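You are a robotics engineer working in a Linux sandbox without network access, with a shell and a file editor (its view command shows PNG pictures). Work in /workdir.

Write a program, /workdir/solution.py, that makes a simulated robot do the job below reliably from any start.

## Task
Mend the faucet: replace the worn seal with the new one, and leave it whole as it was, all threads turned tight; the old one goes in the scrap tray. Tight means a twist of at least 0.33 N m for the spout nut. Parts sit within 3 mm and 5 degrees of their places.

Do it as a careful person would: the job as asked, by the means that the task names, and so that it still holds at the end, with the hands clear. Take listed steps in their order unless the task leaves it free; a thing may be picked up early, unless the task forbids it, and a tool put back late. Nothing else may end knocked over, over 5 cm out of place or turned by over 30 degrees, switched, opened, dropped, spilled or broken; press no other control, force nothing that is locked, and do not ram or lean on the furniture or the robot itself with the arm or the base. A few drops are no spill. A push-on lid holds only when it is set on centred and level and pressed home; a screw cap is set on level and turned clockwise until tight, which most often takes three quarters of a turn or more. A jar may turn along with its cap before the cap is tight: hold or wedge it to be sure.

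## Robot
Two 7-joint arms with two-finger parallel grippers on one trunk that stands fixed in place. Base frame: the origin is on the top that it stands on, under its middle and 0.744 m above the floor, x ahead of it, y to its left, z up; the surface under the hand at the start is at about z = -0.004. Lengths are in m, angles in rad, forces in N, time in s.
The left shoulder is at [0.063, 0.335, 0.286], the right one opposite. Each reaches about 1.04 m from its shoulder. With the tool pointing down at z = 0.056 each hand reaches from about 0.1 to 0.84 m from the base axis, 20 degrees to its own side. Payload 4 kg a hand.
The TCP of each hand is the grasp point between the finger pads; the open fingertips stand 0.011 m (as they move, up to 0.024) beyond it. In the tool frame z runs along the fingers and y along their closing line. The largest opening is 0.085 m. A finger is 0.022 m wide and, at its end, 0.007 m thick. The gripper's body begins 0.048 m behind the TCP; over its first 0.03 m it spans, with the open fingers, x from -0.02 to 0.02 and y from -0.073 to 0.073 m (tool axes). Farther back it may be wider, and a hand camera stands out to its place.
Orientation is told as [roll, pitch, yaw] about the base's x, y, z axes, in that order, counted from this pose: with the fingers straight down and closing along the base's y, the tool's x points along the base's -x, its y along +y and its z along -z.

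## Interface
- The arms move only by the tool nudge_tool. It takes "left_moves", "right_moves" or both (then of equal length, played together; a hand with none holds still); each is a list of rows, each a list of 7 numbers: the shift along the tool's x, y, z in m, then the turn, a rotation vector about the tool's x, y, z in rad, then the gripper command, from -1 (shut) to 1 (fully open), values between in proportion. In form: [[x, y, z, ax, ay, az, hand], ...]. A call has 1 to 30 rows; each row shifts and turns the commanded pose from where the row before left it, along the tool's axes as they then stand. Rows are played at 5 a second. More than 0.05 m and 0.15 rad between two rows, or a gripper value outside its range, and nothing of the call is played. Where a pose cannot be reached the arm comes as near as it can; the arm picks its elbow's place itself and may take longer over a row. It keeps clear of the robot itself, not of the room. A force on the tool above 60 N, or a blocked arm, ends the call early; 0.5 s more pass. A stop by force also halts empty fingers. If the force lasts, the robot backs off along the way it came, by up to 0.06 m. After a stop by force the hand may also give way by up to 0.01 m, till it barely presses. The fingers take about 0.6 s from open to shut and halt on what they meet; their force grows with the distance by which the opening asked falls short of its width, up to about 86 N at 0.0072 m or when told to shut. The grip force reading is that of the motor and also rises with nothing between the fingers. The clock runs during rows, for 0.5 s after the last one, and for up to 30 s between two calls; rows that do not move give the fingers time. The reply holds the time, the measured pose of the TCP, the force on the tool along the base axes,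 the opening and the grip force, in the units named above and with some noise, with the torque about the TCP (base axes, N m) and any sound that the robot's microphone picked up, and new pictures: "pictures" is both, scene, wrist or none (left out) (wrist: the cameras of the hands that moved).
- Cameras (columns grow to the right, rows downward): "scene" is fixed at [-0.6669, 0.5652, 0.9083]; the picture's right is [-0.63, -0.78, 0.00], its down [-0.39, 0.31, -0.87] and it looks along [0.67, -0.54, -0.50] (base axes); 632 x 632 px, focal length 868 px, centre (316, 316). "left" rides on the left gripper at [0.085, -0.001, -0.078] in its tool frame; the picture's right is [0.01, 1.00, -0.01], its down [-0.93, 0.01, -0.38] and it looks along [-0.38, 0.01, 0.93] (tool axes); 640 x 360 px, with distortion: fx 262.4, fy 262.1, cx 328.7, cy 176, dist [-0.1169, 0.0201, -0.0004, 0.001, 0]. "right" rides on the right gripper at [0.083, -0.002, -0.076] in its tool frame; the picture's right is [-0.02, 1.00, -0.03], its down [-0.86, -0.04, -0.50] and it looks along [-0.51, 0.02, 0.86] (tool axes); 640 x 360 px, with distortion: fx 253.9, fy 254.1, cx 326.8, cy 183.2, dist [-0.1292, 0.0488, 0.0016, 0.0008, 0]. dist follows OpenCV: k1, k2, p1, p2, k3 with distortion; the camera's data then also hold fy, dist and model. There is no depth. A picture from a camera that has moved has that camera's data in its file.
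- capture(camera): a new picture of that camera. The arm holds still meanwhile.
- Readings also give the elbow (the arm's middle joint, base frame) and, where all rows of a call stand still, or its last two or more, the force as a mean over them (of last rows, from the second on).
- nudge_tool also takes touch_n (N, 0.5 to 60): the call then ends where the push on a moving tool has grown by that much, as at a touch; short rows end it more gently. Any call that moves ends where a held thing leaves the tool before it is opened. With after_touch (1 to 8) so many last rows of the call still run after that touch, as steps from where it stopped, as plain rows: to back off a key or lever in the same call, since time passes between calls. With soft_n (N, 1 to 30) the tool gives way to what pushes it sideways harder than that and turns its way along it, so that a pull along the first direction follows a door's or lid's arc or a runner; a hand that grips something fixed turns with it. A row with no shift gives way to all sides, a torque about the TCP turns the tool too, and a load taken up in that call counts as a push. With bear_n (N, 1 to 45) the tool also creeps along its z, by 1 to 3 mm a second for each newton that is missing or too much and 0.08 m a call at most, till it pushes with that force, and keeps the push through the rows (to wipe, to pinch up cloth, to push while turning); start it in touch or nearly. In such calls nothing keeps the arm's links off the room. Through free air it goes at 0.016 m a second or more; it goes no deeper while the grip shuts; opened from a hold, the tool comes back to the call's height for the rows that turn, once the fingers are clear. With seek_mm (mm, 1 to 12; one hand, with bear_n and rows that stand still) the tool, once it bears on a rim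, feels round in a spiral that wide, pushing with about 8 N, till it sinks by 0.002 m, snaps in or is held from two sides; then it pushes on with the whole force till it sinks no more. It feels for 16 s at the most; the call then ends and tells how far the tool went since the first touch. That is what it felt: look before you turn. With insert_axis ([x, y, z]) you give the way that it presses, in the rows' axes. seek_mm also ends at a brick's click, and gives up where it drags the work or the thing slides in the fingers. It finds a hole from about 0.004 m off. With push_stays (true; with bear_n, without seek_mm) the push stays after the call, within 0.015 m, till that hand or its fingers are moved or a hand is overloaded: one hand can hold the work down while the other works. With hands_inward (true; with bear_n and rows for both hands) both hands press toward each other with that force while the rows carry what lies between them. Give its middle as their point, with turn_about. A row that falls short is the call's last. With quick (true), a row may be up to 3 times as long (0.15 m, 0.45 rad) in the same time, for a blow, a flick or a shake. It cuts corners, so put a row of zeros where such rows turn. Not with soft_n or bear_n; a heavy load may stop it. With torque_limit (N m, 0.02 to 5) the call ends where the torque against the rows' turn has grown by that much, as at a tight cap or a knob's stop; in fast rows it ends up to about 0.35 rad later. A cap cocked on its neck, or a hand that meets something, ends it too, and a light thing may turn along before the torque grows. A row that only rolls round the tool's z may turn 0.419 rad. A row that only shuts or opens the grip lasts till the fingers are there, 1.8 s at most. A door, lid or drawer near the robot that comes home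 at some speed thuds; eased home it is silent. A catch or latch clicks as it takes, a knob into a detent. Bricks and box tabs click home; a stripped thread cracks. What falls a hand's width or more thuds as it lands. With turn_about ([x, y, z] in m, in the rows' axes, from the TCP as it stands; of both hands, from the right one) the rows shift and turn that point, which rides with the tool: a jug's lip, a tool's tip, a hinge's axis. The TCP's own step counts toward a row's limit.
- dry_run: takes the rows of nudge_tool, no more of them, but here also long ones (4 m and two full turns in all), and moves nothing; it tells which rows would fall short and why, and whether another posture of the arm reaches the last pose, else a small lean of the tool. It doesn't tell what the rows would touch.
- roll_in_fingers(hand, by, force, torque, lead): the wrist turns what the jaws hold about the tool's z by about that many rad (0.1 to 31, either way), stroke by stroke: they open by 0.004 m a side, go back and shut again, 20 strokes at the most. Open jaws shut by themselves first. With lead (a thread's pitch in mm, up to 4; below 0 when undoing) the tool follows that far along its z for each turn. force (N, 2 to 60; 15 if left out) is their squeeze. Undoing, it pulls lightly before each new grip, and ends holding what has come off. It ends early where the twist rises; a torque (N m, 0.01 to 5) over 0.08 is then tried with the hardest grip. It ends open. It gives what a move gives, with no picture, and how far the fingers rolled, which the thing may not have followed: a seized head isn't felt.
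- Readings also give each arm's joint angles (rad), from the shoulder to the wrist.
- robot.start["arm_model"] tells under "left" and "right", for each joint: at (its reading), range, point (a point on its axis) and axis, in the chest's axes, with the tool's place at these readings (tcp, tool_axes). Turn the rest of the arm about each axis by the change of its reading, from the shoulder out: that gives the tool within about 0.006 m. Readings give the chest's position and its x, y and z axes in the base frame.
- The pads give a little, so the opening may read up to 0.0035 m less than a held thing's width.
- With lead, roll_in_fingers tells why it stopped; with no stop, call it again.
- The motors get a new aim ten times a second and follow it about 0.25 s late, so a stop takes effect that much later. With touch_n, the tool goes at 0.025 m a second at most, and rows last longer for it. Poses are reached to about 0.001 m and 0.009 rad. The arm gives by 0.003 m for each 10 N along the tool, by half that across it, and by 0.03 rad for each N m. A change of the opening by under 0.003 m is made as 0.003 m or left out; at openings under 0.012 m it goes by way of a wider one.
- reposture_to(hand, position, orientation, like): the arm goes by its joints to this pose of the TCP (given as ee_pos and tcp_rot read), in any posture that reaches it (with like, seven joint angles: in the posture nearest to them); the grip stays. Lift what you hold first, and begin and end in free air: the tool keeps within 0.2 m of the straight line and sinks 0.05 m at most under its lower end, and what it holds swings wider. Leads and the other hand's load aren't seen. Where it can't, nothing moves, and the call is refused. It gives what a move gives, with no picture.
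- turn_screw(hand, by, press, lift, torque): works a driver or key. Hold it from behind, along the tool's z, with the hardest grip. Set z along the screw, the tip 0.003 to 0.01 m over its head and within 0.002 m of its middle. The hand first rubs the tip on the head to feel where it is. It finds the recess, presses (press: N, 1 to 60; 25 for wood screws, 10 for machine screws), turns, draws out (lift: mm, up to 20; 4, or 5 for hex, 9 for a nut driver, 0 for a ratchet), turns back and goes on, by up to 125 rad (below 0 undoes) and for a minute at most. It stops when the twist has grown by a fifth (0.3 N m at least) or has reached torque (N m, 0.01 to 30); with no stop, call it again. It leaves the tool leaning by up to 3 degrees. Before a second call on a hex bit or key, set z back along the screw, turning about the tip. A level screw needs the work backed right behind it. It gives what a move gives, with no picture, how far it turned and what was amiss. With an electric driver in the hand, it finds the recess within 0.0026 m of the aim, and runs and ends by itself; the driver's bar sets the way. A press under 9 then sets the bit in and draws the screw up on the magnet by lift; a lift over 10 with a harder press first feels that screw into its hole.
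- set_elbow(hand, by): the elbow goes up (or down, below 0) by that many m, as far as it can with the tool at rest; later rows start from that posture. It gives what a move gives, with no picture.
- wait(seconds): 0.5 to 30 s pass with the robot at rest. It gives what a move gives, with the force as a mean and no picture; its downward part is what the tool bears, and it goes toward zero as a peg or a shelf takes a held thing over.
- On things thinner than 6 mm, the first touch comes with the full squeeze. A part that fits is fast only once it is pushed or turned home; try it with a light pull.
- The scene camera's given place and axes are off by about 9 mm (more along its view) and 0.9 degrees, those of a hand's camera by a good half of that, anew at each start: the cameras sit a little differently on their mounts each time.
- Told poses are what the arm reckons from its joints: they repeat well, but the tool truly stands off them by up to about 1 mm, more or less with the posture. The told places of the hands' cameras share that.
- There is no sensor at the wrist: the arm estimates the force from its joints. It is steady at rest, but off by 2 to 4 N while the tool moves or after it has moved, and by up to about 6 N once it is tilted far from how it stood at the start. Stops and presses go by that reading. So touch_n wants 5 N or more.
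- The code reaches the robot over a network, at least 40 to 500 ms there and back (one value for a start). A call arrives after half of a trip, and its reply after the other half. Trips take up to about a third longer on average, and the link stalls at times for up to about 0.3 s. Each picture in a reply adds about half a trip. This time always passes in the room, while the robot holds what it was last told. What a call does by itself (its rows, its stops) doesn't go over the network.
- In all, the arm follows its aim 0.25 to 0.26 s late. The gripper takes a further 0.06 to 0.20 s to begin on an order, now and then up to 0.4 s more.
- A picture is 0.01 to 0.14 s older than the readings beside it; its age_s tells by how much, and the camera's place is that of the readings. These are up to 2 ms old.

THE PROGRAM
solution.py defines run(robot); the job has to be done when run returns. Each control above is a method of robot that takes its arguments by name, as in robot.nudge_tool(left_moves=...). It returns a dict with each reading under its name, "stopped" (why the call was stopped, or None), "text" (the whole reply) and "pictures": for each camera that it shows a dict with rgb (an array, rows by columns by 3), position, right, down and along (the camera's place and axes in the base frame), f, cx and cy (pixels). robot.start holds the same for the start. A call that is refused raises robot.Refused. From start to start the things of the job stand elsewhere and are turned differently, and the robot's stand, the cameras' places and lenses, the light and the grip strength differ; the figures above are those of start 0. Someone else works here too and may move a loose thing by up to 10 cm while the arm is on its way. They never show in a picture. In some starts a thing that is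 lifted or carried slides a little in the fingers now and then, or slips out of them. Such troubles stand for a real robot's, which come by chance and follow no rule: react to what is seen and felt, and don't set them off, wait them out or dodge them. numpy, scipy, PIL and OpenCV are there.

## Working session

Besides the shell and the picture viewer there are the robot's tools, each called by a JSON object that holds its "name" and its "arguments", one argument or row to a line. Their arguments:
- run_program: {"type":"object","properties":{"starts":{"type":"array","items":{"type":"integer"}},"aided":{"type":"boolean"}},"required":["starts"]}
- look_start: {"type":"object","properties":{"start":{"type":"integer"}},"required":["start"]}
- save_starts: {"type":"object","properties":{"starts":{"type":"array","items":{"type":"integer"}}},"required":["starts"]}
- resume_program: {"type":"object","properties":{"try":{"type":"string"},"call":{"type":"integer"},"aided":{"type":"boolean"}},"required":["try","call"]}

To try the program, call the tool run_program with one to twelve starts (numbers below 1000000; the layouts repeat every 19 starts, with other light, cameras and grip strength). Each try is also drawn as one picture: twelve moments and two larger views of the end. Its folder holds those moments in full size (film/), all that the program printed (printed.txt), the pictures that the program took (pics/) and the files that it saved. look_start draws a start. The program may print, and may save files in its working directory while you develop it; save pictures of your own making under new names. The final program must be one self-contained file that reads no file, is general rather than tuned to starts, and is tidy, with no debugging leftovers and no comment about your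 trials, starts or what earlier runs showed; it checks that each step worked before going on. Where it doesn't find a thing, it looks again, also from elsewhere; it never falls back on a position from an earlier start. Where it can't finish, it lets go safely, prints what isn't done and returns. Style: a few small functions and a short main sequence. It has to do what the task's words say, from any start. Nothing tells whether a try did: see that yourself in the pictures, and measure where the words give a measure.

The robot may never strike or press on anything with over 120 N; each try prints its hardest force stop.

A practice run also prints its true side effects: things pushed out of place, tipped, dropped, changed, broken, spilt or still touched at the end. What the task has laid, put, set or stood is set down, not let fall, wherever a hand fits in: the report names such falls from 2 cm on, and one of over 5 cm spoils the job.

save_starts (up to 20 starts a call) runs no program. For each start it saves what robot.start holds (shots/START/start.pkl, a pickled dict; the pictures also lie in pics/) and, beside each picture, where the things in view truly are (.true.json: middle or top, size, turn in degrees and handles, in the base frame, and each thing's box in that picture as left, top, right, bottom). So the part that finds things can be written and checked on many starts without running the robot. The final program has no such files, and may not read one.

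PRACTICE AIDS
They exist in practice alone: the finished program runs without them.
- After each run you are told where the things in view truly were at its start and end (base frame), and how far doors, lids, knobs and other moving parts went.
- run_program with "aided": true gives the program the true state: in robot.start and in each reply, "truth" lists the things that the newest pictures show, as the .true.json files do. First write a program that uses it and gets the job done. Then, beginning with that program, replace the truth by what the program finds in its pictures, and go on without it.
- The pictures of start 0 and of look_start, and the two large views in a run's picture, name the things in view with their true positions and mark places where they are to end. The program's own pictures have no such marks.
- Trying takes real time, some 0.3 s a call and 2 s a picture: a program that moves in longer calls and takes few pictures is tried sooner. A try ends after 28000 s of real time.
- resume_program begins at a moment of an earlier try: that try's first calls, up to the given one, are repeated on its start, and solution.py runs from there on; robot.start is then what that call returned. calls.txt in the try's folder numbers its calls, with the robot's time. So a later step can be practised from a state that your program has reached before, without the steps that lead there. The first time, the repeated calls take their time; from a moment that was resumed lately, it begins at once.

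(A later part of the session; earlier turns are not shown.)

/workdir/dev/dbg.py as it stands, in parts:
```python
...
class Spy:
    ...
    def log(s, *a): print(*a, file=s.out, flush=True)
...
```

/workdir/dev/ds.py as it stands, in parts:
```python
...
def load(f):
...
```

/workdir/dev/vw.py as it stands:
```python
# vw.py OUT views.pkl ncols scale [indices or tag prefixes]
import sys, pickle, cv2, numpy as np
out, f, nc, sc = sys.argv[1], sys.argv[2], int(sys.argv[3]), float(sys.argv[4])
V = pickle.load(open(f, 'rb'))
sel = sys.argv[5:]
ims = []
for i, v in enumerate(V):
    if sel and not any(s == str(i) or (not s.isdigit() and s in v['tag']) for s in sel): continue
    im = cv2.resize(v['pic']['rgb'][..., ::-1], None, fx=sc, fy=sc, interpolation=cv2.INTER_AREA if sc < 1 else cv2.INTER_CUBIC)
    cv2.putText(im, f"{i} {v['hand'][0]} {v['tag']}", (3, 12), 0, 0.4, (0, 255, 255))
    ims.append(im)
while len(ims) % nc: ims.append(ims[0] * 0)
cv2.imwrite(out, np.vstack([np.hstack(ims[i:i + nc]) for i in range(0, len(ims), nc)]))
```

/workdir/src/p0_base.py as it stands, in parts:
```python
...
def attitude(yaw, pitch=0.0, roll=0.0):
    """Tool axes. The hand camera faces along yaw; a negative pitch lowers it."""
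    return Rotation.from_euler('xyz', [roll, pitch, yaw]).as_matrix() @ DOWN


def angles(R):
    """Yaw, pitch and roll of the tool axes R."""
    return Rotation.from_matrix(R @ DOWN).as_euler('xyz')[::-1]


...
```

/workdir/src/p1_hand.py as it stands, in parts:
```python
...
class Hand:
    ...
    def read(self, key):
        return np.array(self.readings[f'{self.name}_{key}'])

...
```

View /workdir/v/a.png

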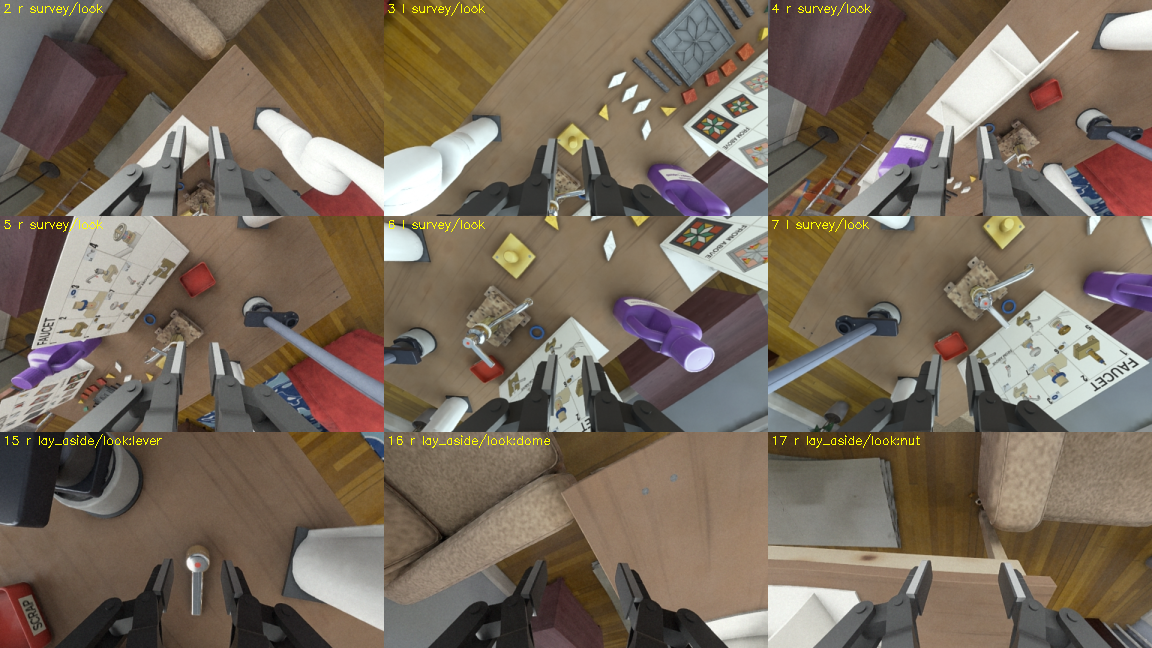

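```bash
cd /workdir && cat > dev/lg.sh <<'EOF'
#!/bin/bash
# lg.sh RUNDIR from to  : compact log between call numbers
awk -v a=$2 -v b=$3 '/^[0-9]+ /{n=$1} n>=a&&n<=b' /workdir/runs/$1/log.txt | grep -v tile | sed -E 's/ er=\[[^]]*\]//; s/STOP stopped in (row [0-9]+) \([a-z]+ hand\): the force on the tool changed by as much as was asked.*(\{.*\})?$/TOUCH/; s/^ +\*/   */; s/\.0 / /g; s/ +$//' | awk '/^   \*/{printf " %s",$0;next}{printf "\n%s",$0}' | sed 's/  */ /g' | cut -c1-${4:-260}; echo
EOF
chmod +x dev/lg.sh; grep -n "screw_on/lower_onto/sink" runs/024_start102/log.txt | cut -c1-40; dev/lg.sh 024_start102 1 999 | grep -E "unscrew/(twist|comes|grip)|screw_on/(twist|lower_onto/sink)|tighten/new_grip/grip" | cut -c1-210;  dev/lg.sh 024_start102 360 365; dev/lg.sh 024_start105 398 412 330
```

```text
386:242 t=542.2 screw_on/lower_onto/sink
71 t=176.9 unscrew/grip/jaws:nut r p=[376.6 95.4 164.3] a=[95 0 0] e=[-0.2 0 0.7] F=[0 1 1] Tz=0.16 g=48.9/44.1 ff=31.1
72 t=181.9 unscrew/twist r p=[376.4 95.5 165.4] a=[11 -0 0] e=[-0.4 0.1 0.6] F=[-0 0 0] Tz=0.01 g=48.9/44.1 ff=31.3 * spout nut [376 96 149] yaw -82 tilt 0 in r [0.3 0.5 16.4]
73 t=182.9 unscrew/comes_along r p=[376.4 95.5 165.4] a=[11 -0 0] e=[-0.4 0.1 -4.4] F=[0 3 -12] Tz=0.06 g=48.9/44.1 ff=30.5
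74 t=183.7 unscrew/comes_along r p=[376.4 95.5 165.4] a=[11 -0 0] e=[-0.4 0.1 0.6] F=[-0 -0 -2] Tz=0.05 g=48.9/44.1 ff=31.3
78 t=195.1 unscrew/twist r p=[376.6 95.4 166.0] a=[11 -0 0] e=[-0.2 0 0.1] F=[0 1 -6] Tz=0.05 g=48.9/44.1 ff=30.9 * spout nut [376 96 150] yaw -166 tilt 0 in r [0.5 0.7 16.0]
79 t=196.1 unscrew/comes_along r p=[376.7 95.4 166.0] a=[11 -0 0] e=[-0.1 0 -4.9] F=[2 3 -14] Tz=-0.02 g=48.9/44.1 ff=31
80 t=196.9 unscrew/comes_along r p=[376.7 95.4 166.0] a=[11 -0 0] e=[-0.1 0 0.1] F=[1 1 -7] Tz=-0.02 g=48.9/44.1 ff=31
84 t=208.6 unscrew/twist r p=[377.2 95.6 167.8] a=[11 -0 0] e=[0.4 0.2 0.7] F=[-2 -2 -2] Tz=0.06 g=48.3/44.1 ff=31.2 * spout nut [376 96 151] yaw 111 tilt 0 in r [1.1 0.6 16.8]
85 t=209.6 unscrew/comes_along r p=[377.2 95.6 167.8] a=[11 0 0] e=[0.4 0.2 -4.3] F=[0 2 -14] Tz=0.09 g=48.3/44.1 ff=31.1
86 t=210.4 unscrew/comes_along r p=[377.2 95.6 167.8] a=[11 -0 0] e=[0.4 0.2 0.7] F=[-1 -1 -4] Tz=0.07 g=48.3/44.1 ff=30.7
90 t=222.1 unscrew/twist r p=[376.8 95.6 168.6] a=[11 -0 0] e=[-0 0.2 0.4] F=[-2 -1 -5] Tz=-0.14 g=47.1/44.1 ff=21.9 * spout nut [376 96 152] yaw 26 tilt 0 in r [0.7 0.5 16.6]
91 t=223.1 unscrew/comes_along r p=[376.9 95.6 168.6] a=[11 0 0] e=[0.1 0.2 -4.6] F=[0 1 -15] Tz=-0.04 g=47.1/44.1 ff=21.6
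92 t=223.9 unscrew/comes_along r p=[376.9 95.6 168.6] a=[11 0 0] e=[0.1 0.2 0.4] F=[-1 -1 -7] Tz=-0.05 g=47.1/44.1 ff=21.8
96 t=235.6 unscrew/twist r p=[375.5 95.3 170.1] a=[11 -0 0] e=[-1.3 -0.1 0.7] F=[-4 -1 -3] Tz=0.08 g=47.1/44.1 ff=26.8 * spout nut [376 96 153] yaw -63 tilt 0 in r [-0.6 0.6 17.1]
97 t=236.7 unscrew/comes_along r p=[375.5 95.3 170.1] a=[11 0 0] e=[-1.3 -0.1 -4.3] F=[-3 1 -12] Tz=0.06 g=47.1/44.1 ff=27.2
98 t=237.5 unscrew/comes_along r p=[375.5 95.3 170.1] a=[11 0 0] e=[-1.3 -0.1 0.7] F=[-4 -1 -3] Tz=0.07 g=47.1/44.1 ff=27.1
102 t=249 unscrew/twist r p=[377.1 95.6 171.6] a=[11 -0 0] e=[0.3 0.2 1.1] F=[-2 -0 -2] Tz=0.01 g=48.3/44.1 ff=30.4 * spout nut [376 96 154] yaw -148 tilt 0 in r [1 0.6 17.6]
103 t=250.1 unscrew/comes_along r p=[377.1 95.6 171.6] a=[11 -0 0] e=[0.3 0.2 -3.9] F=[-0 2 -13] Tz=-0.02 g=48.3/44.1 ff=30.3
104 t=250.9 unscrew/comes_along r p=[377.1 95.6 171.6] a=[11 -0 0] e=[0.3 0.2 1.1] F=[-1 -2 -4] Tz=-0.01 g=48.3/44.1 ff=30.9
108 t=262.5 unscrew/twist r p=[376.8 95.2 172.7] a=[11 0 0] e=[-0 -0.2 1.0] F=[-1 0 -2] Tz=-0.04 g=48.9/44.1 ff=36.4 * spout nut [377 95 155] yaw 128 tilt 0 in r [-0.2 -0.3 17.7]
109 t=263.5 unscrew/comes_along r p=[376.4 95.9 178.2] a=[11 0 0] e=[-0.4 0.5 1.5] F=[-0 -0 -3] Tz=-0.05 g=48.9/44.1 ff=36.4 * spout nut [376 96 161] yaw 128 tilt 0 in r [0.3 0.1 17.2]
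242 t=542.2 screw_on/lower_onto/sink:nut r p=[377.1 95.7 172.3] a=[11 -0 0] e=[0.2 0.1 3.2] F=[-1 -2 5] Tz=0.15 g=48.9/44.1 ff=32.2 * spout nut [376 96 154] yaw 127 tilt 0 in r [1.1 0.4 18.3]
244 t=548.1 screw_on/twist r p=[376.5 95.9 171.4] a=[95 -0 -0] e=[-0.4 0.3 4.4] F=[-1 -1 7] Tz=0.32 g=48.9/44.1 ff=31.6 * spout nut [376 96 153] yaw -149 tilt 0 in r [-0.1 0.5 18.4]
248 t=560 screw_on/twist r p=[376.6 96.1 165.9] a=[95 0 -0] e=[-0.3 0.5 0.1] F=[-3 -6 -1] Tz=0.12 g=48.0/44.1 ff=30.3 * spout nut [376 96 152] yaw -66 tilt 0 in r [0.1 0.6 13.9]
252 t=572.5 screw_on/twist r p=[376.2 96.1 164.1] a=[95 -0 0] e=[-0.7 0.5 -0.6] F=[-3 -6 2] Tz=0.17 g=47.7/44.1 ff=24.2 * spout nut [376 96 151] yaw 19 tilt 0 in r [0.1 0.2 13.1]
256 t=584.8 screw_on/twist r p=[376.6 96.1 163.3] a=[95 -1 -0] e=[-0.3 0.5 -0.2] F=[-4 -2 -1] Tz=0.14 g=48.3/44.1 ff=30.3 * spout nut [376 96 150] yaw 104 tilt 0 in r [0.2 0.6 13.3]
260 t=596.6 screw_on/twist r p=[376.3 96.6 162.2] a=[95 -1 0] e=[-0.6 1 -0.2] F=[-3 -6 -0] Tz=0.09 g=48.9/44.1 ff=35.9 * spout nut [376 96 149] yaw -173 tilt 0 in r [0.7 0.3 13.2]
279 t=621 tighten/new_grip/grip/jaws:nut r p=[377.3 95.4 160.8] a=[176 0 0] e=[0.4 -0.2 -1.3] F=[1 0 -2] Tz=0.05 g=48.9/44.1 ff=30.9 * new seal [376 95 69] yaw -155 tilt 1
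289 t=631.4 tighten/new_grip/grip/jaws:nut r p=[377.4 95.5 160.5] a=[176 0 0] e=[0.5 -0.1 -1.2] F=[-0 2 0] Tz=0.14 g=48.9/44.1 ff=31.6 * new seal [376 95 69] yaw -156 tilt 1 * spout [413 161 111] yaw 61 tilt 1 
298 t=641 tighten/new_grip/grip/jaws:nut r p=[377.7 95.2 160.2] a=[176 0 0] e=[0.8 -0.4 -1.2] F=[1 -3 0] Tz=0.02 g=48.0/44.1 ff=26.2 * new seal [376 96 69] yaw -157 tilt 1 * spout [412 161 112] yaw 61 tilt 1 in
307 t=650.2 tighten/new_grip/grip/jaws:nut r p=[377 95.3 159.9] a=[176 1 0] e=[0.1 -0.3 -1.2] F=[-0 -1 -3] Tz=0.10 g=48.9/44.1 ff=35.7 * new seal [376 95 69] yaw -157 tilt 1 * spout [412 160 112] yaw 61 tilt 1 
315 t=658.8 tighten/new_grip/grip/jaws:nut r p=[377 95.5 160.0] a=[176 1 0] e=[0.1 -0.1 -0.8] F=[1 -2 2] Tz=0.09 g=48.9/44.1 ff=31 * spout [413 160 113] yaw 61 tilt 0 in l [-38.5 0.2 49.2] * slip ring [377 95 1
323 t=667.3 tighten/new_grip/grip/jaws:nut r p=[377.3 95.4 160.2] a=[176 1 -0] e=[0.4 -0.2 -0.3] F=[0 0 2] Tz=-0.03 g=48.0/44.1 ff=25.7 * new seal [376 96 69] yaw -158 tilt 1 * spout [413 160 112] yaw 61 tilt 1
332 t=677.6 tighten/new_grip/grip/jaws:nut r p=[377.4 95.3 159.4] a=[176 0 -0] e=[0.5 -0.3 -0.8] F=[-1 -4 2] Tz=0.05 g=48.9/44.1 ff=31.1 * new seal [376 96 69] yaw -157 tilt 0 * spout [412 160 113] yaw 61 tilt 
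340 t=686.3 tighten/new_grip/grip/jaws:nut r p=[377.4 95.4 160.2] a=[176 0 -0] e=[0.5 -0.2 0.3] F=[0 -0 0] Tz=0.18 g=47.7/44.1 ff=20.2 * new seal [376 96 69] yaw -158 tilt 0 * spout [412 160 112] yaw 60 tilt 0 
348 t=695.5 tighten/new_grip/grip/jaws:nut r p=[377.6 95.2 159.3] a=[176 0 -1] e=[0.7 -0.4 -0.3] F=[-1 -4 2] Tz=0.00 g=48.9/44.1 ff=32.5 * slip ring [376 96 134] yaw 71 tilt 1 in r [-1.7 -0.5 25.3]
357 t=705.5 tighten/new_grip/grip/jaws:nut r p=[377 95.5 156.8] a=[176 0 0] e=[0.1 -0.1 -2.5] F=[1 -1 -1] Tz=0.16 g=51.3/44.1 ff=53.4 * slip ring [376 96 134] yaw 41 tilt 0 in r [-1.1 -0.4 22.8]
365 t=713.4 tighten/new_grip/grip/jaws:nut r p=[377.5 95.4 156.2] a=[176 1 -0] e=[0.6 -0.2 -2.8] F=[2 -1 -0] Tz=0.01 g=52.8/44.1 ff=53.5

360 t=708 tighten/twist r p=[377.6 95.2 156.9] a=[133 0 -0] e=[0.7 -0.4 -2.2] F=[-0 -0 4] Tz=0.04 g=51.3/44.1 ff=52.8 * slip ring [377 96 134] yaw -2 tilt 0 in r [-1 -0.1 22.9] * spout nut [376 96 146] yaw 164 tilt 0 in r [-1.7 0.6 10.9]
361 t=708.8 tighten/twist r p=[377.3 95.5 156.9] a=[119 0 -0] e=[0.4 -0.1 -2.1] F=[-0 1 2] Tz=0.04 g=51.3/44.1 ff=53 * slip ring [377 96 134] yaw -16 tilt 0 in r [-0.6 0.1 22.9] * spout nut [376 96 146] yaw 163 tilt 0 in r [-1.1 0.9 10.9]
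362 t=709.6 tighten/twist r p=[377 95.6 156.8] a=[105 0 -0] e=[0.1 -0 -2.2] F=[-1 -3 2] Tz=0.10 g=51.3/44.1 ff=52.5 * slip ring [377 96 134] yaw -30 tilt 0 in r [-0.4 -0.1 22.8] * spout nut [376 96 146] yaw 161 tilt 0 in r [-0.7 0.9 10.8]
363 t=710.8 tighten/new_grip/jaws r p=[377.1 95.7 155.6] a=[105 0 -0] e=[0.2 0.1 -3.4] F=[-0 -2 -0] Tz=0.07 g=60.0/59.6 ff=0.1
364 t=712.4 tighten/new_grip/twist r p=[377.8 95.3 156.1] a=[177 1 0] e=[0.9 -0.3 -2.9] F=[2 -1 -0] Tz=-0.03 g=60.0/59.6 ff=0.1
365 t=713.4 tighten/new_grip/grip/jaws:nut r p=[377.5 95.4 156.2] a=[176 1 -0] e=[0.6 -0.2 -2.8] F=[2 -1 -0] Tz=0.01 g=52.8/44.1 ff=53.5
state {'foot': array([ 0.377, 0.096, -0.002]), 'scale': np.float64(1.01303705524626), 'yaws': {'faucet lever': np.float64(6.021385919380437), 'spout': np.float64(1.0733774899765127), 'trim dome': np.float64(0.0), 'spout nut': np.float64(6.48130823204411), 'sli


398 t=789.3 tighten/twist l p=[529.6 -82 152.4] a=[63 0 0] e=[-0.6 -1.6 0.5] F=[-1 -1 4] Tz=0.36 g=45.6/41.5 ff=20
399 t=790.1 tighten/twist l p=[528.6 -83.1 152.0] a=[58 1 -0] e=[-1.6 -2.7 0.1] F=[-2 -2 4] Tz=0.19 g=46.0/41.5 ff=21.8
400 t=791 tighten/twist l p=[529.1 -81.7 152.1] a=[43 0 0] e=[-1.1 -1.3 0.3] F=[-2 1 4] Tz=0.18 g=45.6/41.5 ff=21.1
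401 t=792.3 tighten/twist l p=[529.6 -81 152.4] a=[29 0 0] e=[-0.6 -0.6 0.7] F=[-2 2 6] Tz=0.14 g=46.0/41.5 ff=21.4
402 t=793.1 tighten/twist l p=[530.2 -80.4 152.0] a=[15 -0 -0] e=[0 0 0.3] F=[-1 2 6] Tz=0.14 g=46.0/41.5 ff=22.4
403 t=794.9 tighten/new_grip/jaws l p=[530.1 -80.4 151.9] a=[15 -0 -0] e=[-0.1 0 0.2] F=[0 0 1] Tz=-0.14 g=57.1/57 ff=0.1
404 t=796.5 tighten/new_grip/twist l p=[530.2 -81.4 149.5] a=[91 0 0] e=[0 -1 -2.2] F=[1 1 0] Tz=0.12 g=57.1/57 ff=0.1
405 t=798.1 tighten/new_grip/grip/jaws:nut l p=[529.8 -81.3 149.0] a=[91 0 -0] e=[-0.4 -0.9 -2.7] F=[-1 1 0] Tz=0.24 g=49.9/41.5 ff=35.7
406 t=799 tighten/twist l p=[529.7 -80.6 148.8] a=[77 0 -0] e=[-0.5 -0.2 -2.8] F=[0 -1 -2] Tz=0.62 g=48.4/41.5 ff=30.9
407 t=799.9 tighten/twist l p=[529.9 -80 148.8] a=[73 0 -0] e=[-0.3 0.4 -2.8] F=[-2 2 0] Tz=0.90 g=49.2/41.5 ff=32.7
408 t=801.1 tighten/let_go/jaws:nut l p=[530.4 -81 149.7] a=[72 0 -0] e=[0.2 -0.6 -1.9] F=[-0 1 0] Tz=-0.21 g=58.0/58 ff=0.2 * new seal [530 -81 65] yaw 137 tilt 0
409 t=802.7 tighten/let_go/line:nut l p=[530.1 -81.1 219.5] a=[72 0 -0] e=[-0.1 -0.7 -2.1] F=[0 1 -0] Tz=-0.18 g=58.0/58 ff=0.1
410 t=803.8 tighten/let_go/jaws:spout r p=[638.7 -131.1 137.8] a=[156 -20 -15] e=[-0.3 -0.2 -0.0] F=[-0 0 1] Tz=-0.21 g=30.4/30.2 ff=0.1
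411 t=805.2 tighten/let_go/line:spout r p=[638.9 -130.8 187.7] a=[156 -20 -15] e=[-0.1 0.1 -0.1] F=[0 1 1] Tz=-0.09 g=30.4/30.2 ff=0.1
412 t=807 tighten/travel r p=[684.7 -220.1 328.9] a=[155 -5 -4] e=[324.7 259.9 -121.1] F=[-0 0 -1] Tz=0.02 g=30.4/30.2 ff=0.1 q=[0.1 1 0.1 0.1 -0.2 2 -0.6] {'right hand out of reach, approached as far as the arm can': 'row 5 (row 5: joint 6 at its end (1 is at the shoulder); short by 0.013 m and 0.017 rad)'}
state {'foot': array([ 0.53 , -0.081, -0.002]), 'scale': np.float64(0.9588865462295527), 'yaws': {'faucet lever': np.float64(4.524766085795299), 'spout': np.float64(5.85121631731099), 'trim dome': np.float64(0.34906585039886584), 'spout nut': np.float64(4.832408797671542), 'slip ring': np.float64(0.0), 'worn seal': np.float64(-1
```

```bash
cd /workdir && cat > dev/belief.py <<'EOF'
exec(open('/workdir/dev/ds.py').read())
def pose(r, h): return np.array(r[h + '_ee_pos']), attitude(*np.array(r[h + '_tcp_rot'])[::-1])
def sim(calls, rowp=9, rowr=9, absp=9, absr=9, each=False):
    B = {}; E = []
    for c in calls:
        h = c['hand']; r = c['reply']; m = pose(r, h)
        if c['name'] == 'reposture_to':
            B[h] = np.array(c['kw']['position']), attitude(*c['kw']['orientation'][::-1]); continue
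        if h not in B: continue
        p, R = B[h]; p0 = p
        rows = np.array(c['kw'][h + '_moves'])
        for x in rows:
            p = p + R @ np.round(x[:3], rowp); R = R @ Rotation.from_rotvec(np.round(x[3:6], rowr)).as_matrix()
            if each: p = np.round(p, absp); R = attitude(*np.round(angles(R), absr))
        if r['stopped']:
            d = (p - p0) / np.linalg.norm(p - p0); p = p0 + d * (d @ (m[0] - p0))
        p = np.round(p, absp); R = attitude(*np.round(angles(R), absr))
        if 'bear_n' in c['kw']: p, R = m
        B[h] = p, R
        if ('/line' in c['tag'] or 'new_grip/twist' in c['tag']) and 'lift_off' not in c['tag'] and not r['stopped']:
            E.append([c['n'], *(m[0] - p) * 1e3, *Rotation.from_matrix(m[1] @ R.T).as_rotvec() * 1e3])
    return np.array(E)
R = [pickle.load(open(f, 'rb'))['calls'] for f in sorted(glob.glob('/workdir/runs/024*/calls.pkl'))]
for kw in {}, dict(rowp=4), dict(rowp=4, rowr=4), dict(rowp=4, rowr=3), dict(absp=4), dict(absp=4, absr=4), dict(absp=4, absr=3), dict(absp=4, absr=3, each=1), dict(absp=4, absr=4, each=1):
    E = np.vstack([sim(c, **kw) for c in R]); print(kw, np.sqrt((E[:, 1:] ** 2).mean(0)))
print(sim(R[2], absp=4, absr=4)[::4].round(1))
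EOF
python3 dev/belief.py
```

```text
{} [  nan   nan   nan 2.864 2.774 5.589]
{'rowp': 4} [  nan   nan   nan 2.864 2.774 5.589]
{'rowp': 4, 'rowr': 4} [  nan   nan   nan 3.096 2.788 5.827]
{'rowp': 4, 'rowr': 3} [   nan    nan    nan  6.485  8.901 17.078]
{'absp': 4} [  nan   nan   nan 2.864 2.774 5.589]
{'absp': 4, 'absr': 4} [  nan   nan   nan 2.906 2.747 5.612]
{'absp': 4, 'absr': 3} [  nan   nan   nan 3.001 2.996 4.87 ]
{'absp': 4, 'absr': 3, 'each': 1} [   nan    nan    nan  7.423  9.965 14.477]
{'absp': 4, 'absr': 4, 'each': 1} [  nan   nan   nan 3.085 2.981 6.008]
[[ 37.    1.    0.   -1.7  -5.9  -2.   -9.5]
 [ 53.    1.    0.   -1.4  -1.4   4.7  -6.6]
 [ 76.    0.4  -0.1  -0.2  -0.1  -3.1  -4.8]
 [100.    0.5  -0.8   1.4  -3.1  -3.1  -8.8]
 [128.   -1.2  -1.7   0.9  -5.1  -3.8  -2.5]
 [149.   -1.4   0.   -0.9   3.    4.4  -0.6]
 [183.   -0.2  -0.7   0.1  -1.   -0.9  -1.3]
 [196.   -0.7  -0.5  -0.4  -2.4   0.   -3.1]
 [207.   -0.2  -0.2  -0.3   0.2  -3.4  -2.3]
 [225.   -1.    0.4   1.1  -0.6  -2.6  -3.7]
 [232.    0.1   0.9   1.1   0.3   0.9  -6. ]
 [247.   -1.9  -0.3  -0.7   3.7   0.2  -7.9]
 [260.    0.3   1.   -0.3   9.9  -1.   -3.1]
 [276.    0.9   0.8  -0.9   1.   -2.9  -5.1]
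 [297.    0.3   0.5  -1.2  -1.7  -3.5   0.5]
 [331.   -0.1   0.1   1.4   0.3   0.1   0.4]
 [345.    0.    1.4  -0.7   3.4  -1.8  -5.1]
 [358.   -1.    1.2  -1.1   5.7   0.7  -4.2]
 [370.    0.    0.7   0.4   1.7  -1.5  -4.9]]/workdir/dev/belief.py:16: RuntimeWarning: invalid value encountered in divide
  d = (p - p0) / np.linalg.norm(p - p0); p = p0 + d * (d @ (m[0] - p0))
```

```bash
cd /workdir && grep -h STOP runs/024*/log.txt | grep -v "as much as was asked" | cut -c1-60,150-400; python3 - <<'EOF'
s = open('dev/belief.py').read()
s = s.replace("d = (p - p0) / np.linalg.norm(p - p0)", "d = (p - p0) / (1e-9 + np.linalg.norm(p - p0))")
s = s.replace("B[h] = np.array(c['kw']['position']), attitude(*c['kw']['orientation'][::-1]); continue", "B[h] = m if meas else (np.array(c['kw']['position']), attitude(*c['kw']['orientation'][::-1])); continue").replace("each=False", "each=False, meas=False")
s = s[:s.index('for kw in')] + '''for meas in 0, 1:
  for kw in {}, dict(rowp=4), dict(absp=4), dict(absp=4, absr=3), dict(absp=4, each=1):
    E = np.vstack([sim(c, meas=meas, **kw) for c in R]); print(meas, kw, np.sqrt((E[:, 1:] ** 2).mean(0)))
print(sim(R[3], meas=1)[-14:].round(1))
print([c['reply']['stopped'] for c in R[3] if c['reply']['stopped']][0])
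'''
open('dev/belief.py', 'w').write(s)
EOF
python3 dev/belief.py
```

```text
156 t=370.3 pull_off/cradle/jaws:seal r p=[374.5 89.2 86.8] stopped in row 1 (right hand): the held thing left the tool; the commanded pose is now the measured one 
164 t=448.2 pull_off/cradle/jaws:seal r p=[309.0 111.6 82.0] stopped in row 1 (right hand): the held thing left the tool; the commanded pose is now the measured one 
0 {} [0.974 1.368 1.274 2.864 2.774 5.589]
0 {'rowp': 4} [0.998 0.725 0.633 2.864 2.774 5.589]
0 {'absp': 4} [0.907 1.27  1.16  2.864 2.774 5.589]
0 {'absp': 4, 'absr': 3} [0.87  1.53  1.199 3.001 2.996 4.87 ]
0 {'absp': 4, 'each': 1} [1.517 1.533 2.092 2.864 2.774 5.589]
1 {} [1.573 1.164 1.416 3.169 3.854 4.502]
1 {'rowp': 4} [1.217 0.775 0.845 3.169 3.854 4.502]
1 {'absp': 4} [1.411 1.185 1.302 3.169 3.854 4.502]
1 {'absp': 4, 'absr': 3} [1.698 1.232 1.27  3.107 4.564 4.553]
1 {'absp': 4, 'each': 1} [1.797 1.272 1.822 3.169 3.854 4.502]
[[ 92.   -0.2   0.1   1.3   5.1  -3.8  -8.3]
 [ 98.   -0.5   0.2   1.7   2.7  -2.3  -7.3]
 [104.    0.2  -0.6   1.7   3.2  -4.2  -3.3]
 [110.    0.4  -0.8   1.3   4.7  -1.9  -4.3]
 [121.   -2.9  -0.6   2.    0.6  -4.   -2.1]
 [126.   -1.7  -0.4   1.7   0.4   2.5   3. ]
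 [127.   -2.   -0.8   2.6   0.4   2.5   3. ]
 [137.   -1.1  -1.2   0.5  -0.1  -3.4   0.5]
 [144.   -1.1   0.5  -2.1  -0.6  -2.8   0.3]
 [145.   -1.2   0.7  -1.6  -0.6  -2.8   0.3]
 [157.   -1.3  -0.9  -0.1   1.   -0.1  -0.4]
 [158.   -1.6  -0.7  -0.8   1.   -0.1  -0.4]
 [172.   -1.9   1.6   0.2   3.5   1.7  -3.3]
 [178.   -1.4   2.4  -0.2  -1.    0.2   1.7]]
stopped in row 19 (right hand): the force on the tool changed by as much as was asked; the commanded pose now lies on the row's line, as far along as the tool got
```

```bash
cd /workdir && dev/lg.sh 024_start102 150 232 200 | grep -vE "roomiest|pic [0-9]+$" | sed -E 's/ q=\[[^]]*\]//; s/ Tz=[-0-9.]+//; s/ a=\[[^]]*\]//; s/ t=[0-9.]+//' | grep -E "seal|spout" | cut -c1-190 | head -64
```

```text
150 pull_off/straddle/jaws:seal r p=[376.8 89.9 260.1] e=[1.2 0.1 0.1] F=[-0 0 -1] g=72.9/72.7 ff=0
151 pull_off/straddle/line:seal r p=[374.9 89.8 110.9] e=[0.5 0.2 -0.5] F=[1 1 -1] g=72.9/72.7 ff=0.1
152 pull_off/straddle/line:seal r p=[375.2 89.5 94.2] e=[0.8 -0.1 -0.2] F=[1 1 -3] g=72.9/72.7 ff=0
153 pull_off/straddle/sink:seal r p=[374.9 89.4 86.6] e=[0.1 -0.1 0.2] F=[-0 0 -3] g=72.9/72.7 ff=0
154 pull_off/cradle/jaws:seal r p=[374.2 89.5 86.6] e=[-0.6 -0 0.2] F=[-2 1 -3] g=51.6/51 ff=4 * worn seal [376 96 69] yaw -104 tilt 0 in r [5.9 0.5 17.9]
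155 pull_off/cradle/jaws:seal r p=[375.2 89.4 86.6] e=[0.4 -0.1 0.2] F=[0 0 -2] g=58.5/58 ff=0 * worn seal [377 95 69] yaw -104 tilt 0 in r [6.5 0.2 17.4]
156 pull_off/cradle/jaws:seal r p=[374.5 89.2 86.8] e=[-0.3 -0.3 0.4] F=[-0 -1 -0] g=51.9/51 ff=2.1 STOP stopped in row 1 (right hand): the held thing left the tool; the c
157 pull_off/cradle/jaws:seal r p=[374.8 89.2 86.8] e=[0.3 0 0.0] F=[0 -0 0] g=57.9/58 ff=0
158 pull_off/cradle/jaws:seal r p=[374.4 89.4 86.8] e=[-0.1 0.2 0.0] F=[0 -0 0] g=51.6/51 ff=3
159 pull_off/cradle/jaws:seal r p=[374.4 89.3 86.7] e=[-0.1 0.1 -0.1] F=[0 -0 -0] g=58.5/58 ff=0
160 pull_off/cradle/jaws:seal r p=[374.3 89.4 86.7] e=[-0.2 0.2 -0.1] F=[1 -0 -0] g=51.6/51 ff=1.9 * worn seal [376 96 69] yaw -103 tilt 0 in r [5.9 0.6 18.0]
161 pull_off/cradle/jaws:seal r p=[374.3 89.3 86.6] e=[-0.2 0.1 -0.2] F=[1 0 -0] g=58.8/58 ff=0.1
162 pull_off/cradle/jaws:seal r p=[374.4 89.3 86.6] e=[-0.1 0.1 -0.2] F=[1 0 -0] g=51.6/51 ff=3.5 * worn seal [377 96 69] yaw -102 tilt 0 in r [5.5 -0.1 18.2]
163 pull_off/cradle/jaws:seal r p=[374.3 89.3 86.5] e=[-0.2 0.1 -0.3] F=[0 0 -0] g=58.5/58 ff=0 * worn seal [376 96 69] yaw -103 tilt 0 in r [5.7 0.7 17.9]
164 pull_off/cradle/jaws:seal r p=[374.3 89.3 86.5] e=[-0.2 0.1 -0.3] F=[0 0 -0] g=51.6/51 ff=1.8 * worn seal [376 96 69] yaw -102 tilt 0 in r [5.7 0.7 17.9]
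165 pull_off/lift_off/line:seal r p=[374.1 89.3 111.3] e=[-0.4 0.1 0.5] F=[2 -1 -1] g=51.6/51 ff=1.5 * worn seal [377 96 94] yaw -102 tilt 0 in r [5.2 -0.4 18.0]
166 pull_off/lift_off/line:seal r p=[374.7 89.5 229.9] e=[0.4 0.3 0.8] F=[-0 -0 -2] g=51.6/51 ff=1 * worn seal [377 96 212] yaw -102 tilt 0 in r [5.9 0.1 18.2]
167 pull_off/lift_off/grip/jaws:seal r p=[374.6 89.6 229.4] e=[0.1 0.2 -0.1] F=[-0 -1 -2] g=42.9/44.7 ff=6 * worn seal [377 97 210] yaw -101 tilt 0 in r [6.2 0.3 20.0]
169 scrap/set_down/travel:seal r p=[205.9 60.8 70.1] e=[0.1 -0.1 -1.0] F=[0 0 -2] g=42.9/44.7 ff=6.1 * worn seal [206 61 49] yaw -20 ti
170 scrap/set_down/sink:seal r p=[206.7 61.4 32.5] e=[0.9 0.6 0.4] F=[1 -0 2] g=42.9/44.7 ff=6.7 * worn seal [207 61 12] yaw -18 tilt 8 in r [5.8 0.3 19.7]
171 scrap/set_down/let_go/jaws:seal r p=[206.6 61.2 31.5] e=[0.8 0.4 -0.6] F=[1 0 0] g=66.9/66.7 ff=0.1 * worn seal [208 60 8] yaw -21 tilt 0 in r [7.8 0.3 22.2]
172 scrap/set_down/let_go/line:seal r p=[206.3 61 91.5] e=[0.5 0.2 -0.6] F=[-0 -1 0] g=66.9/66.7 ff=0
174 pick_up/jaws:seal r p=[206.2 60.8 91.3] e=[0.1 -0.1 -0.5] F=[-0 -1 0] g=84.9/85 ff=0
175 pick_up/travel:seal r p=[102.1 96.7 80.9] e=[0.2 -0.4 -0.6] F=[-0 -1 -2] g=84.9/85 ff=0.1
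177 pick_up/straddle/jaws:seal r p=[102.2 96.8 81.1] e=[0.2 -0.1 -0.1] F=[-1 -1 -2] g=74.7/74.7 ff=0
178 pick_up/straddle/line:seal r p=[102.5 97.2 46.2] e=[0.6 0.1 -0.3] F=[-0 1 -2] g=74.7/74.7 ff=0
179 pick_up/straddle/line:seal r p=[102.3 97.3 29.2] e=[0.4 0.2 -0.3] F=[0 -0 -2] g=74.7/74.7 ff=0
180 pick_up/straddle/sink:seal r p=[102.2 97.5 21.9] e=[0.1 0.3 0.4] F=[-1 1 -2] g=74.7/74.7 ff=0.2
181 pick_up/grip/jaws:seal r p=[102.2 97.8 22.7] e=[0.1 0.6 1.2] F=[-0 -0 0] g=43.5/44.7 ff=4.8 * new seal [96 93 4] yaw -2 tilt 0 in r [5.7 -0.3 19.4]
182 pick_up/line:seal r p=[102.8 97 62.6] e=[0.7 -0.2 1.1] F=[-2 -2 -5] g=43.5/44.7 ff=4.5 * new seal [96 92 43] yaw -2 tilt 0 in r [5.8 -0.5 20.5]
183 slip_on/over_faucet/travel:seal r p=[307.7 -94 370.8] e=[-0 -0.3 0.8] F=[1 1 -1] g=43.5/44.7 ff=4.4 * new seal [306 -100 351] yaw -160 ti
184 slip_on/over_faucet/travel:seal r p=[373.5 89.7 259.8] e=[-0.9 0.1 0.2] F=[-0 -1 -0] g=43.5/44.7 ff=4.7 * new seal [376 98 240] yaw -
185 slip_on/line r p=[374.3 89.7 224.6] e=[-0.1 0.1 0.5] F=[1 -0 0] g=43.5/44.7 ff=5.1 * new seal [377 97 205] yaw -152 tilt 0 in r [6.3 0 20.1]
186 slip_on/look pic 23 * new seal [376 98 204] yaw -152 tilt 0 in r [6.5 1.3 21.3]
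187 slip_on/line r p=[374.3 89.3 200.4] e=[-0.1 -0.3 0.6] F=[0 -1 -1] g=43.5/44.7 ff=4.8 * new seal [377 97 180] yaw -152 tilt 0 in r [6.5 0.1 21.0]
188 slip_on/cradle/jaws r p=[374.2 89.2 200.2] e=[-0.2 -0.2 0.1] F=[0 -2 -0] g=50.7/51 ff=0.6 * new seal [377 96 181] yaw -151 tilt 0 in r [6.3 -0.3 19.6]
190 slip_on/line r p=[374.2 90 182.9] e=[-0.2 0.4 0.3] F=[-0 -0 -0] g=50.7/51 ff=0.9 * new seal [377 97 164] yaw -151 tilt 0 in r [6 -0.2 19.4]
191 slip_on/sink r p=[374.6 90.5 86.6] e=[0.3 0.7 0.2] F=[1 -0 0] g=50.7/51 ff=1.3 * new seal [376 95 69] yaw -156 tilt 1 in r [7.4 0.3 16.7]
193 slip_on/let_go/jaws:seal r p=[374.5 90.5 86.6] e=[0.2 0.7 0.2] F=[1 -0 -0] g=66.9/66.7 ff=0 * new seal [376 95 69] yaw -155 tilt 0 in r [7.4 0.2 16.7]
194 slip_on/let_go/line:seal r p=[374.6 90.2 156.5] e=[0.3 0.4 0.1] F=[1 -3 -2] g=66.9/66.7 ff=0
198 put_on/lower_onto/over_faucet/travel:spout l p=[409.2 155.2 370.4] e=[0.1 -0.1 0.4] F=[-0 -1 -1] g=18.9/0.2 ff=53.9 * spout [412 161 358] 
199 put_on/lower_onto/over_faucet/travel:spout l p=[409.4 155.2 287.6] e=[0.3 -0.1 0.4] F=[0 -1 -2] g=18.9/0.2 ff=53.6 * spout [412 161 275] yaw
200 put_on/lower_onto/line:spout l p=[409 155.3 262.2] e=[-0.1 -0 0.5] F=[1 -1 -1] g=18.9/0.2 ff=53.2 * spout [412 161 249] yaw 62 tilt 1 in l [-6.4 0 13.2]
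201 put_on/lower_onto/line:spout l p=[408.8 155.6 252.4] e=[-0.3 0.3 0.7] F=[0 -0 -2] g=18.9/0.2 ff=53.6 * spout [412 161 239] yaw 62 tilt 1 in l [-6.3 -0.3 13.4]
203 put_on/lower_onto/sink:spout l p=[408.5 155.4 162.0] e=[-0.4 -0.1 -0.1] F=[0 -0 -1] g=18.9/0.2 ff=53.8 * spout [411 161 149] yaw 62 tilt 1 in l [-6.1 0.4 13.0]
204 put_on/lower_onto/sink:spout l p=[408.7 155.7 124.4] e=[-0.2 0.2 4.3] F=[0 -1 -2] g=18.9/0.2 ff=53.8 TOUCH * spout [411 161 111] yaw 61 tilt 2 in l [-5.9 0.4 13.4]
205 put_on/let_go/jaws:spout l p=[408.6 155.7 124.5] e=[-0.1 0 0.1] F=[-0 -1 1] g=31.5/31.2 ff=0.1 * spout [412 161 111] yaw 62 tilt 2 in l [-6.3 -0.5 13.5]
206 put_on/let_go/line:spout l p=[407.7 154.9 194.6] e=[-1 -0.8 0.2] F=[1 -1 -1] g=31.5/31.2 ff=0.1
223 put_on/lower_onto/sink:ring r p=[376.8 95.5 152.5] e=[0.4 -0.1 4.2] F=[-1 -0 2] g=51.3/49.1 ff=16.4 TOUCH * spout [412 161 112] yaw 62 tilt 1 * slip ring [377 96 135]
224 put_on/let_go/jaws:ring r p=[376.3 96.1 152.1] e=[-0.5 0.6 -0.4] F=[-1 -1 -1] g=65.7/65.1 ff=0.1 * spout [412 161 111] yaw 62 tilt 2 * slip ring [377 96 135] yaw -105
```

```bash
cd /workdir && python3 dev/vw.py v/a.png runs/024_start95/views.pkl 4 0.5 $(seq 15 38)
```

```text
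(no output)
```

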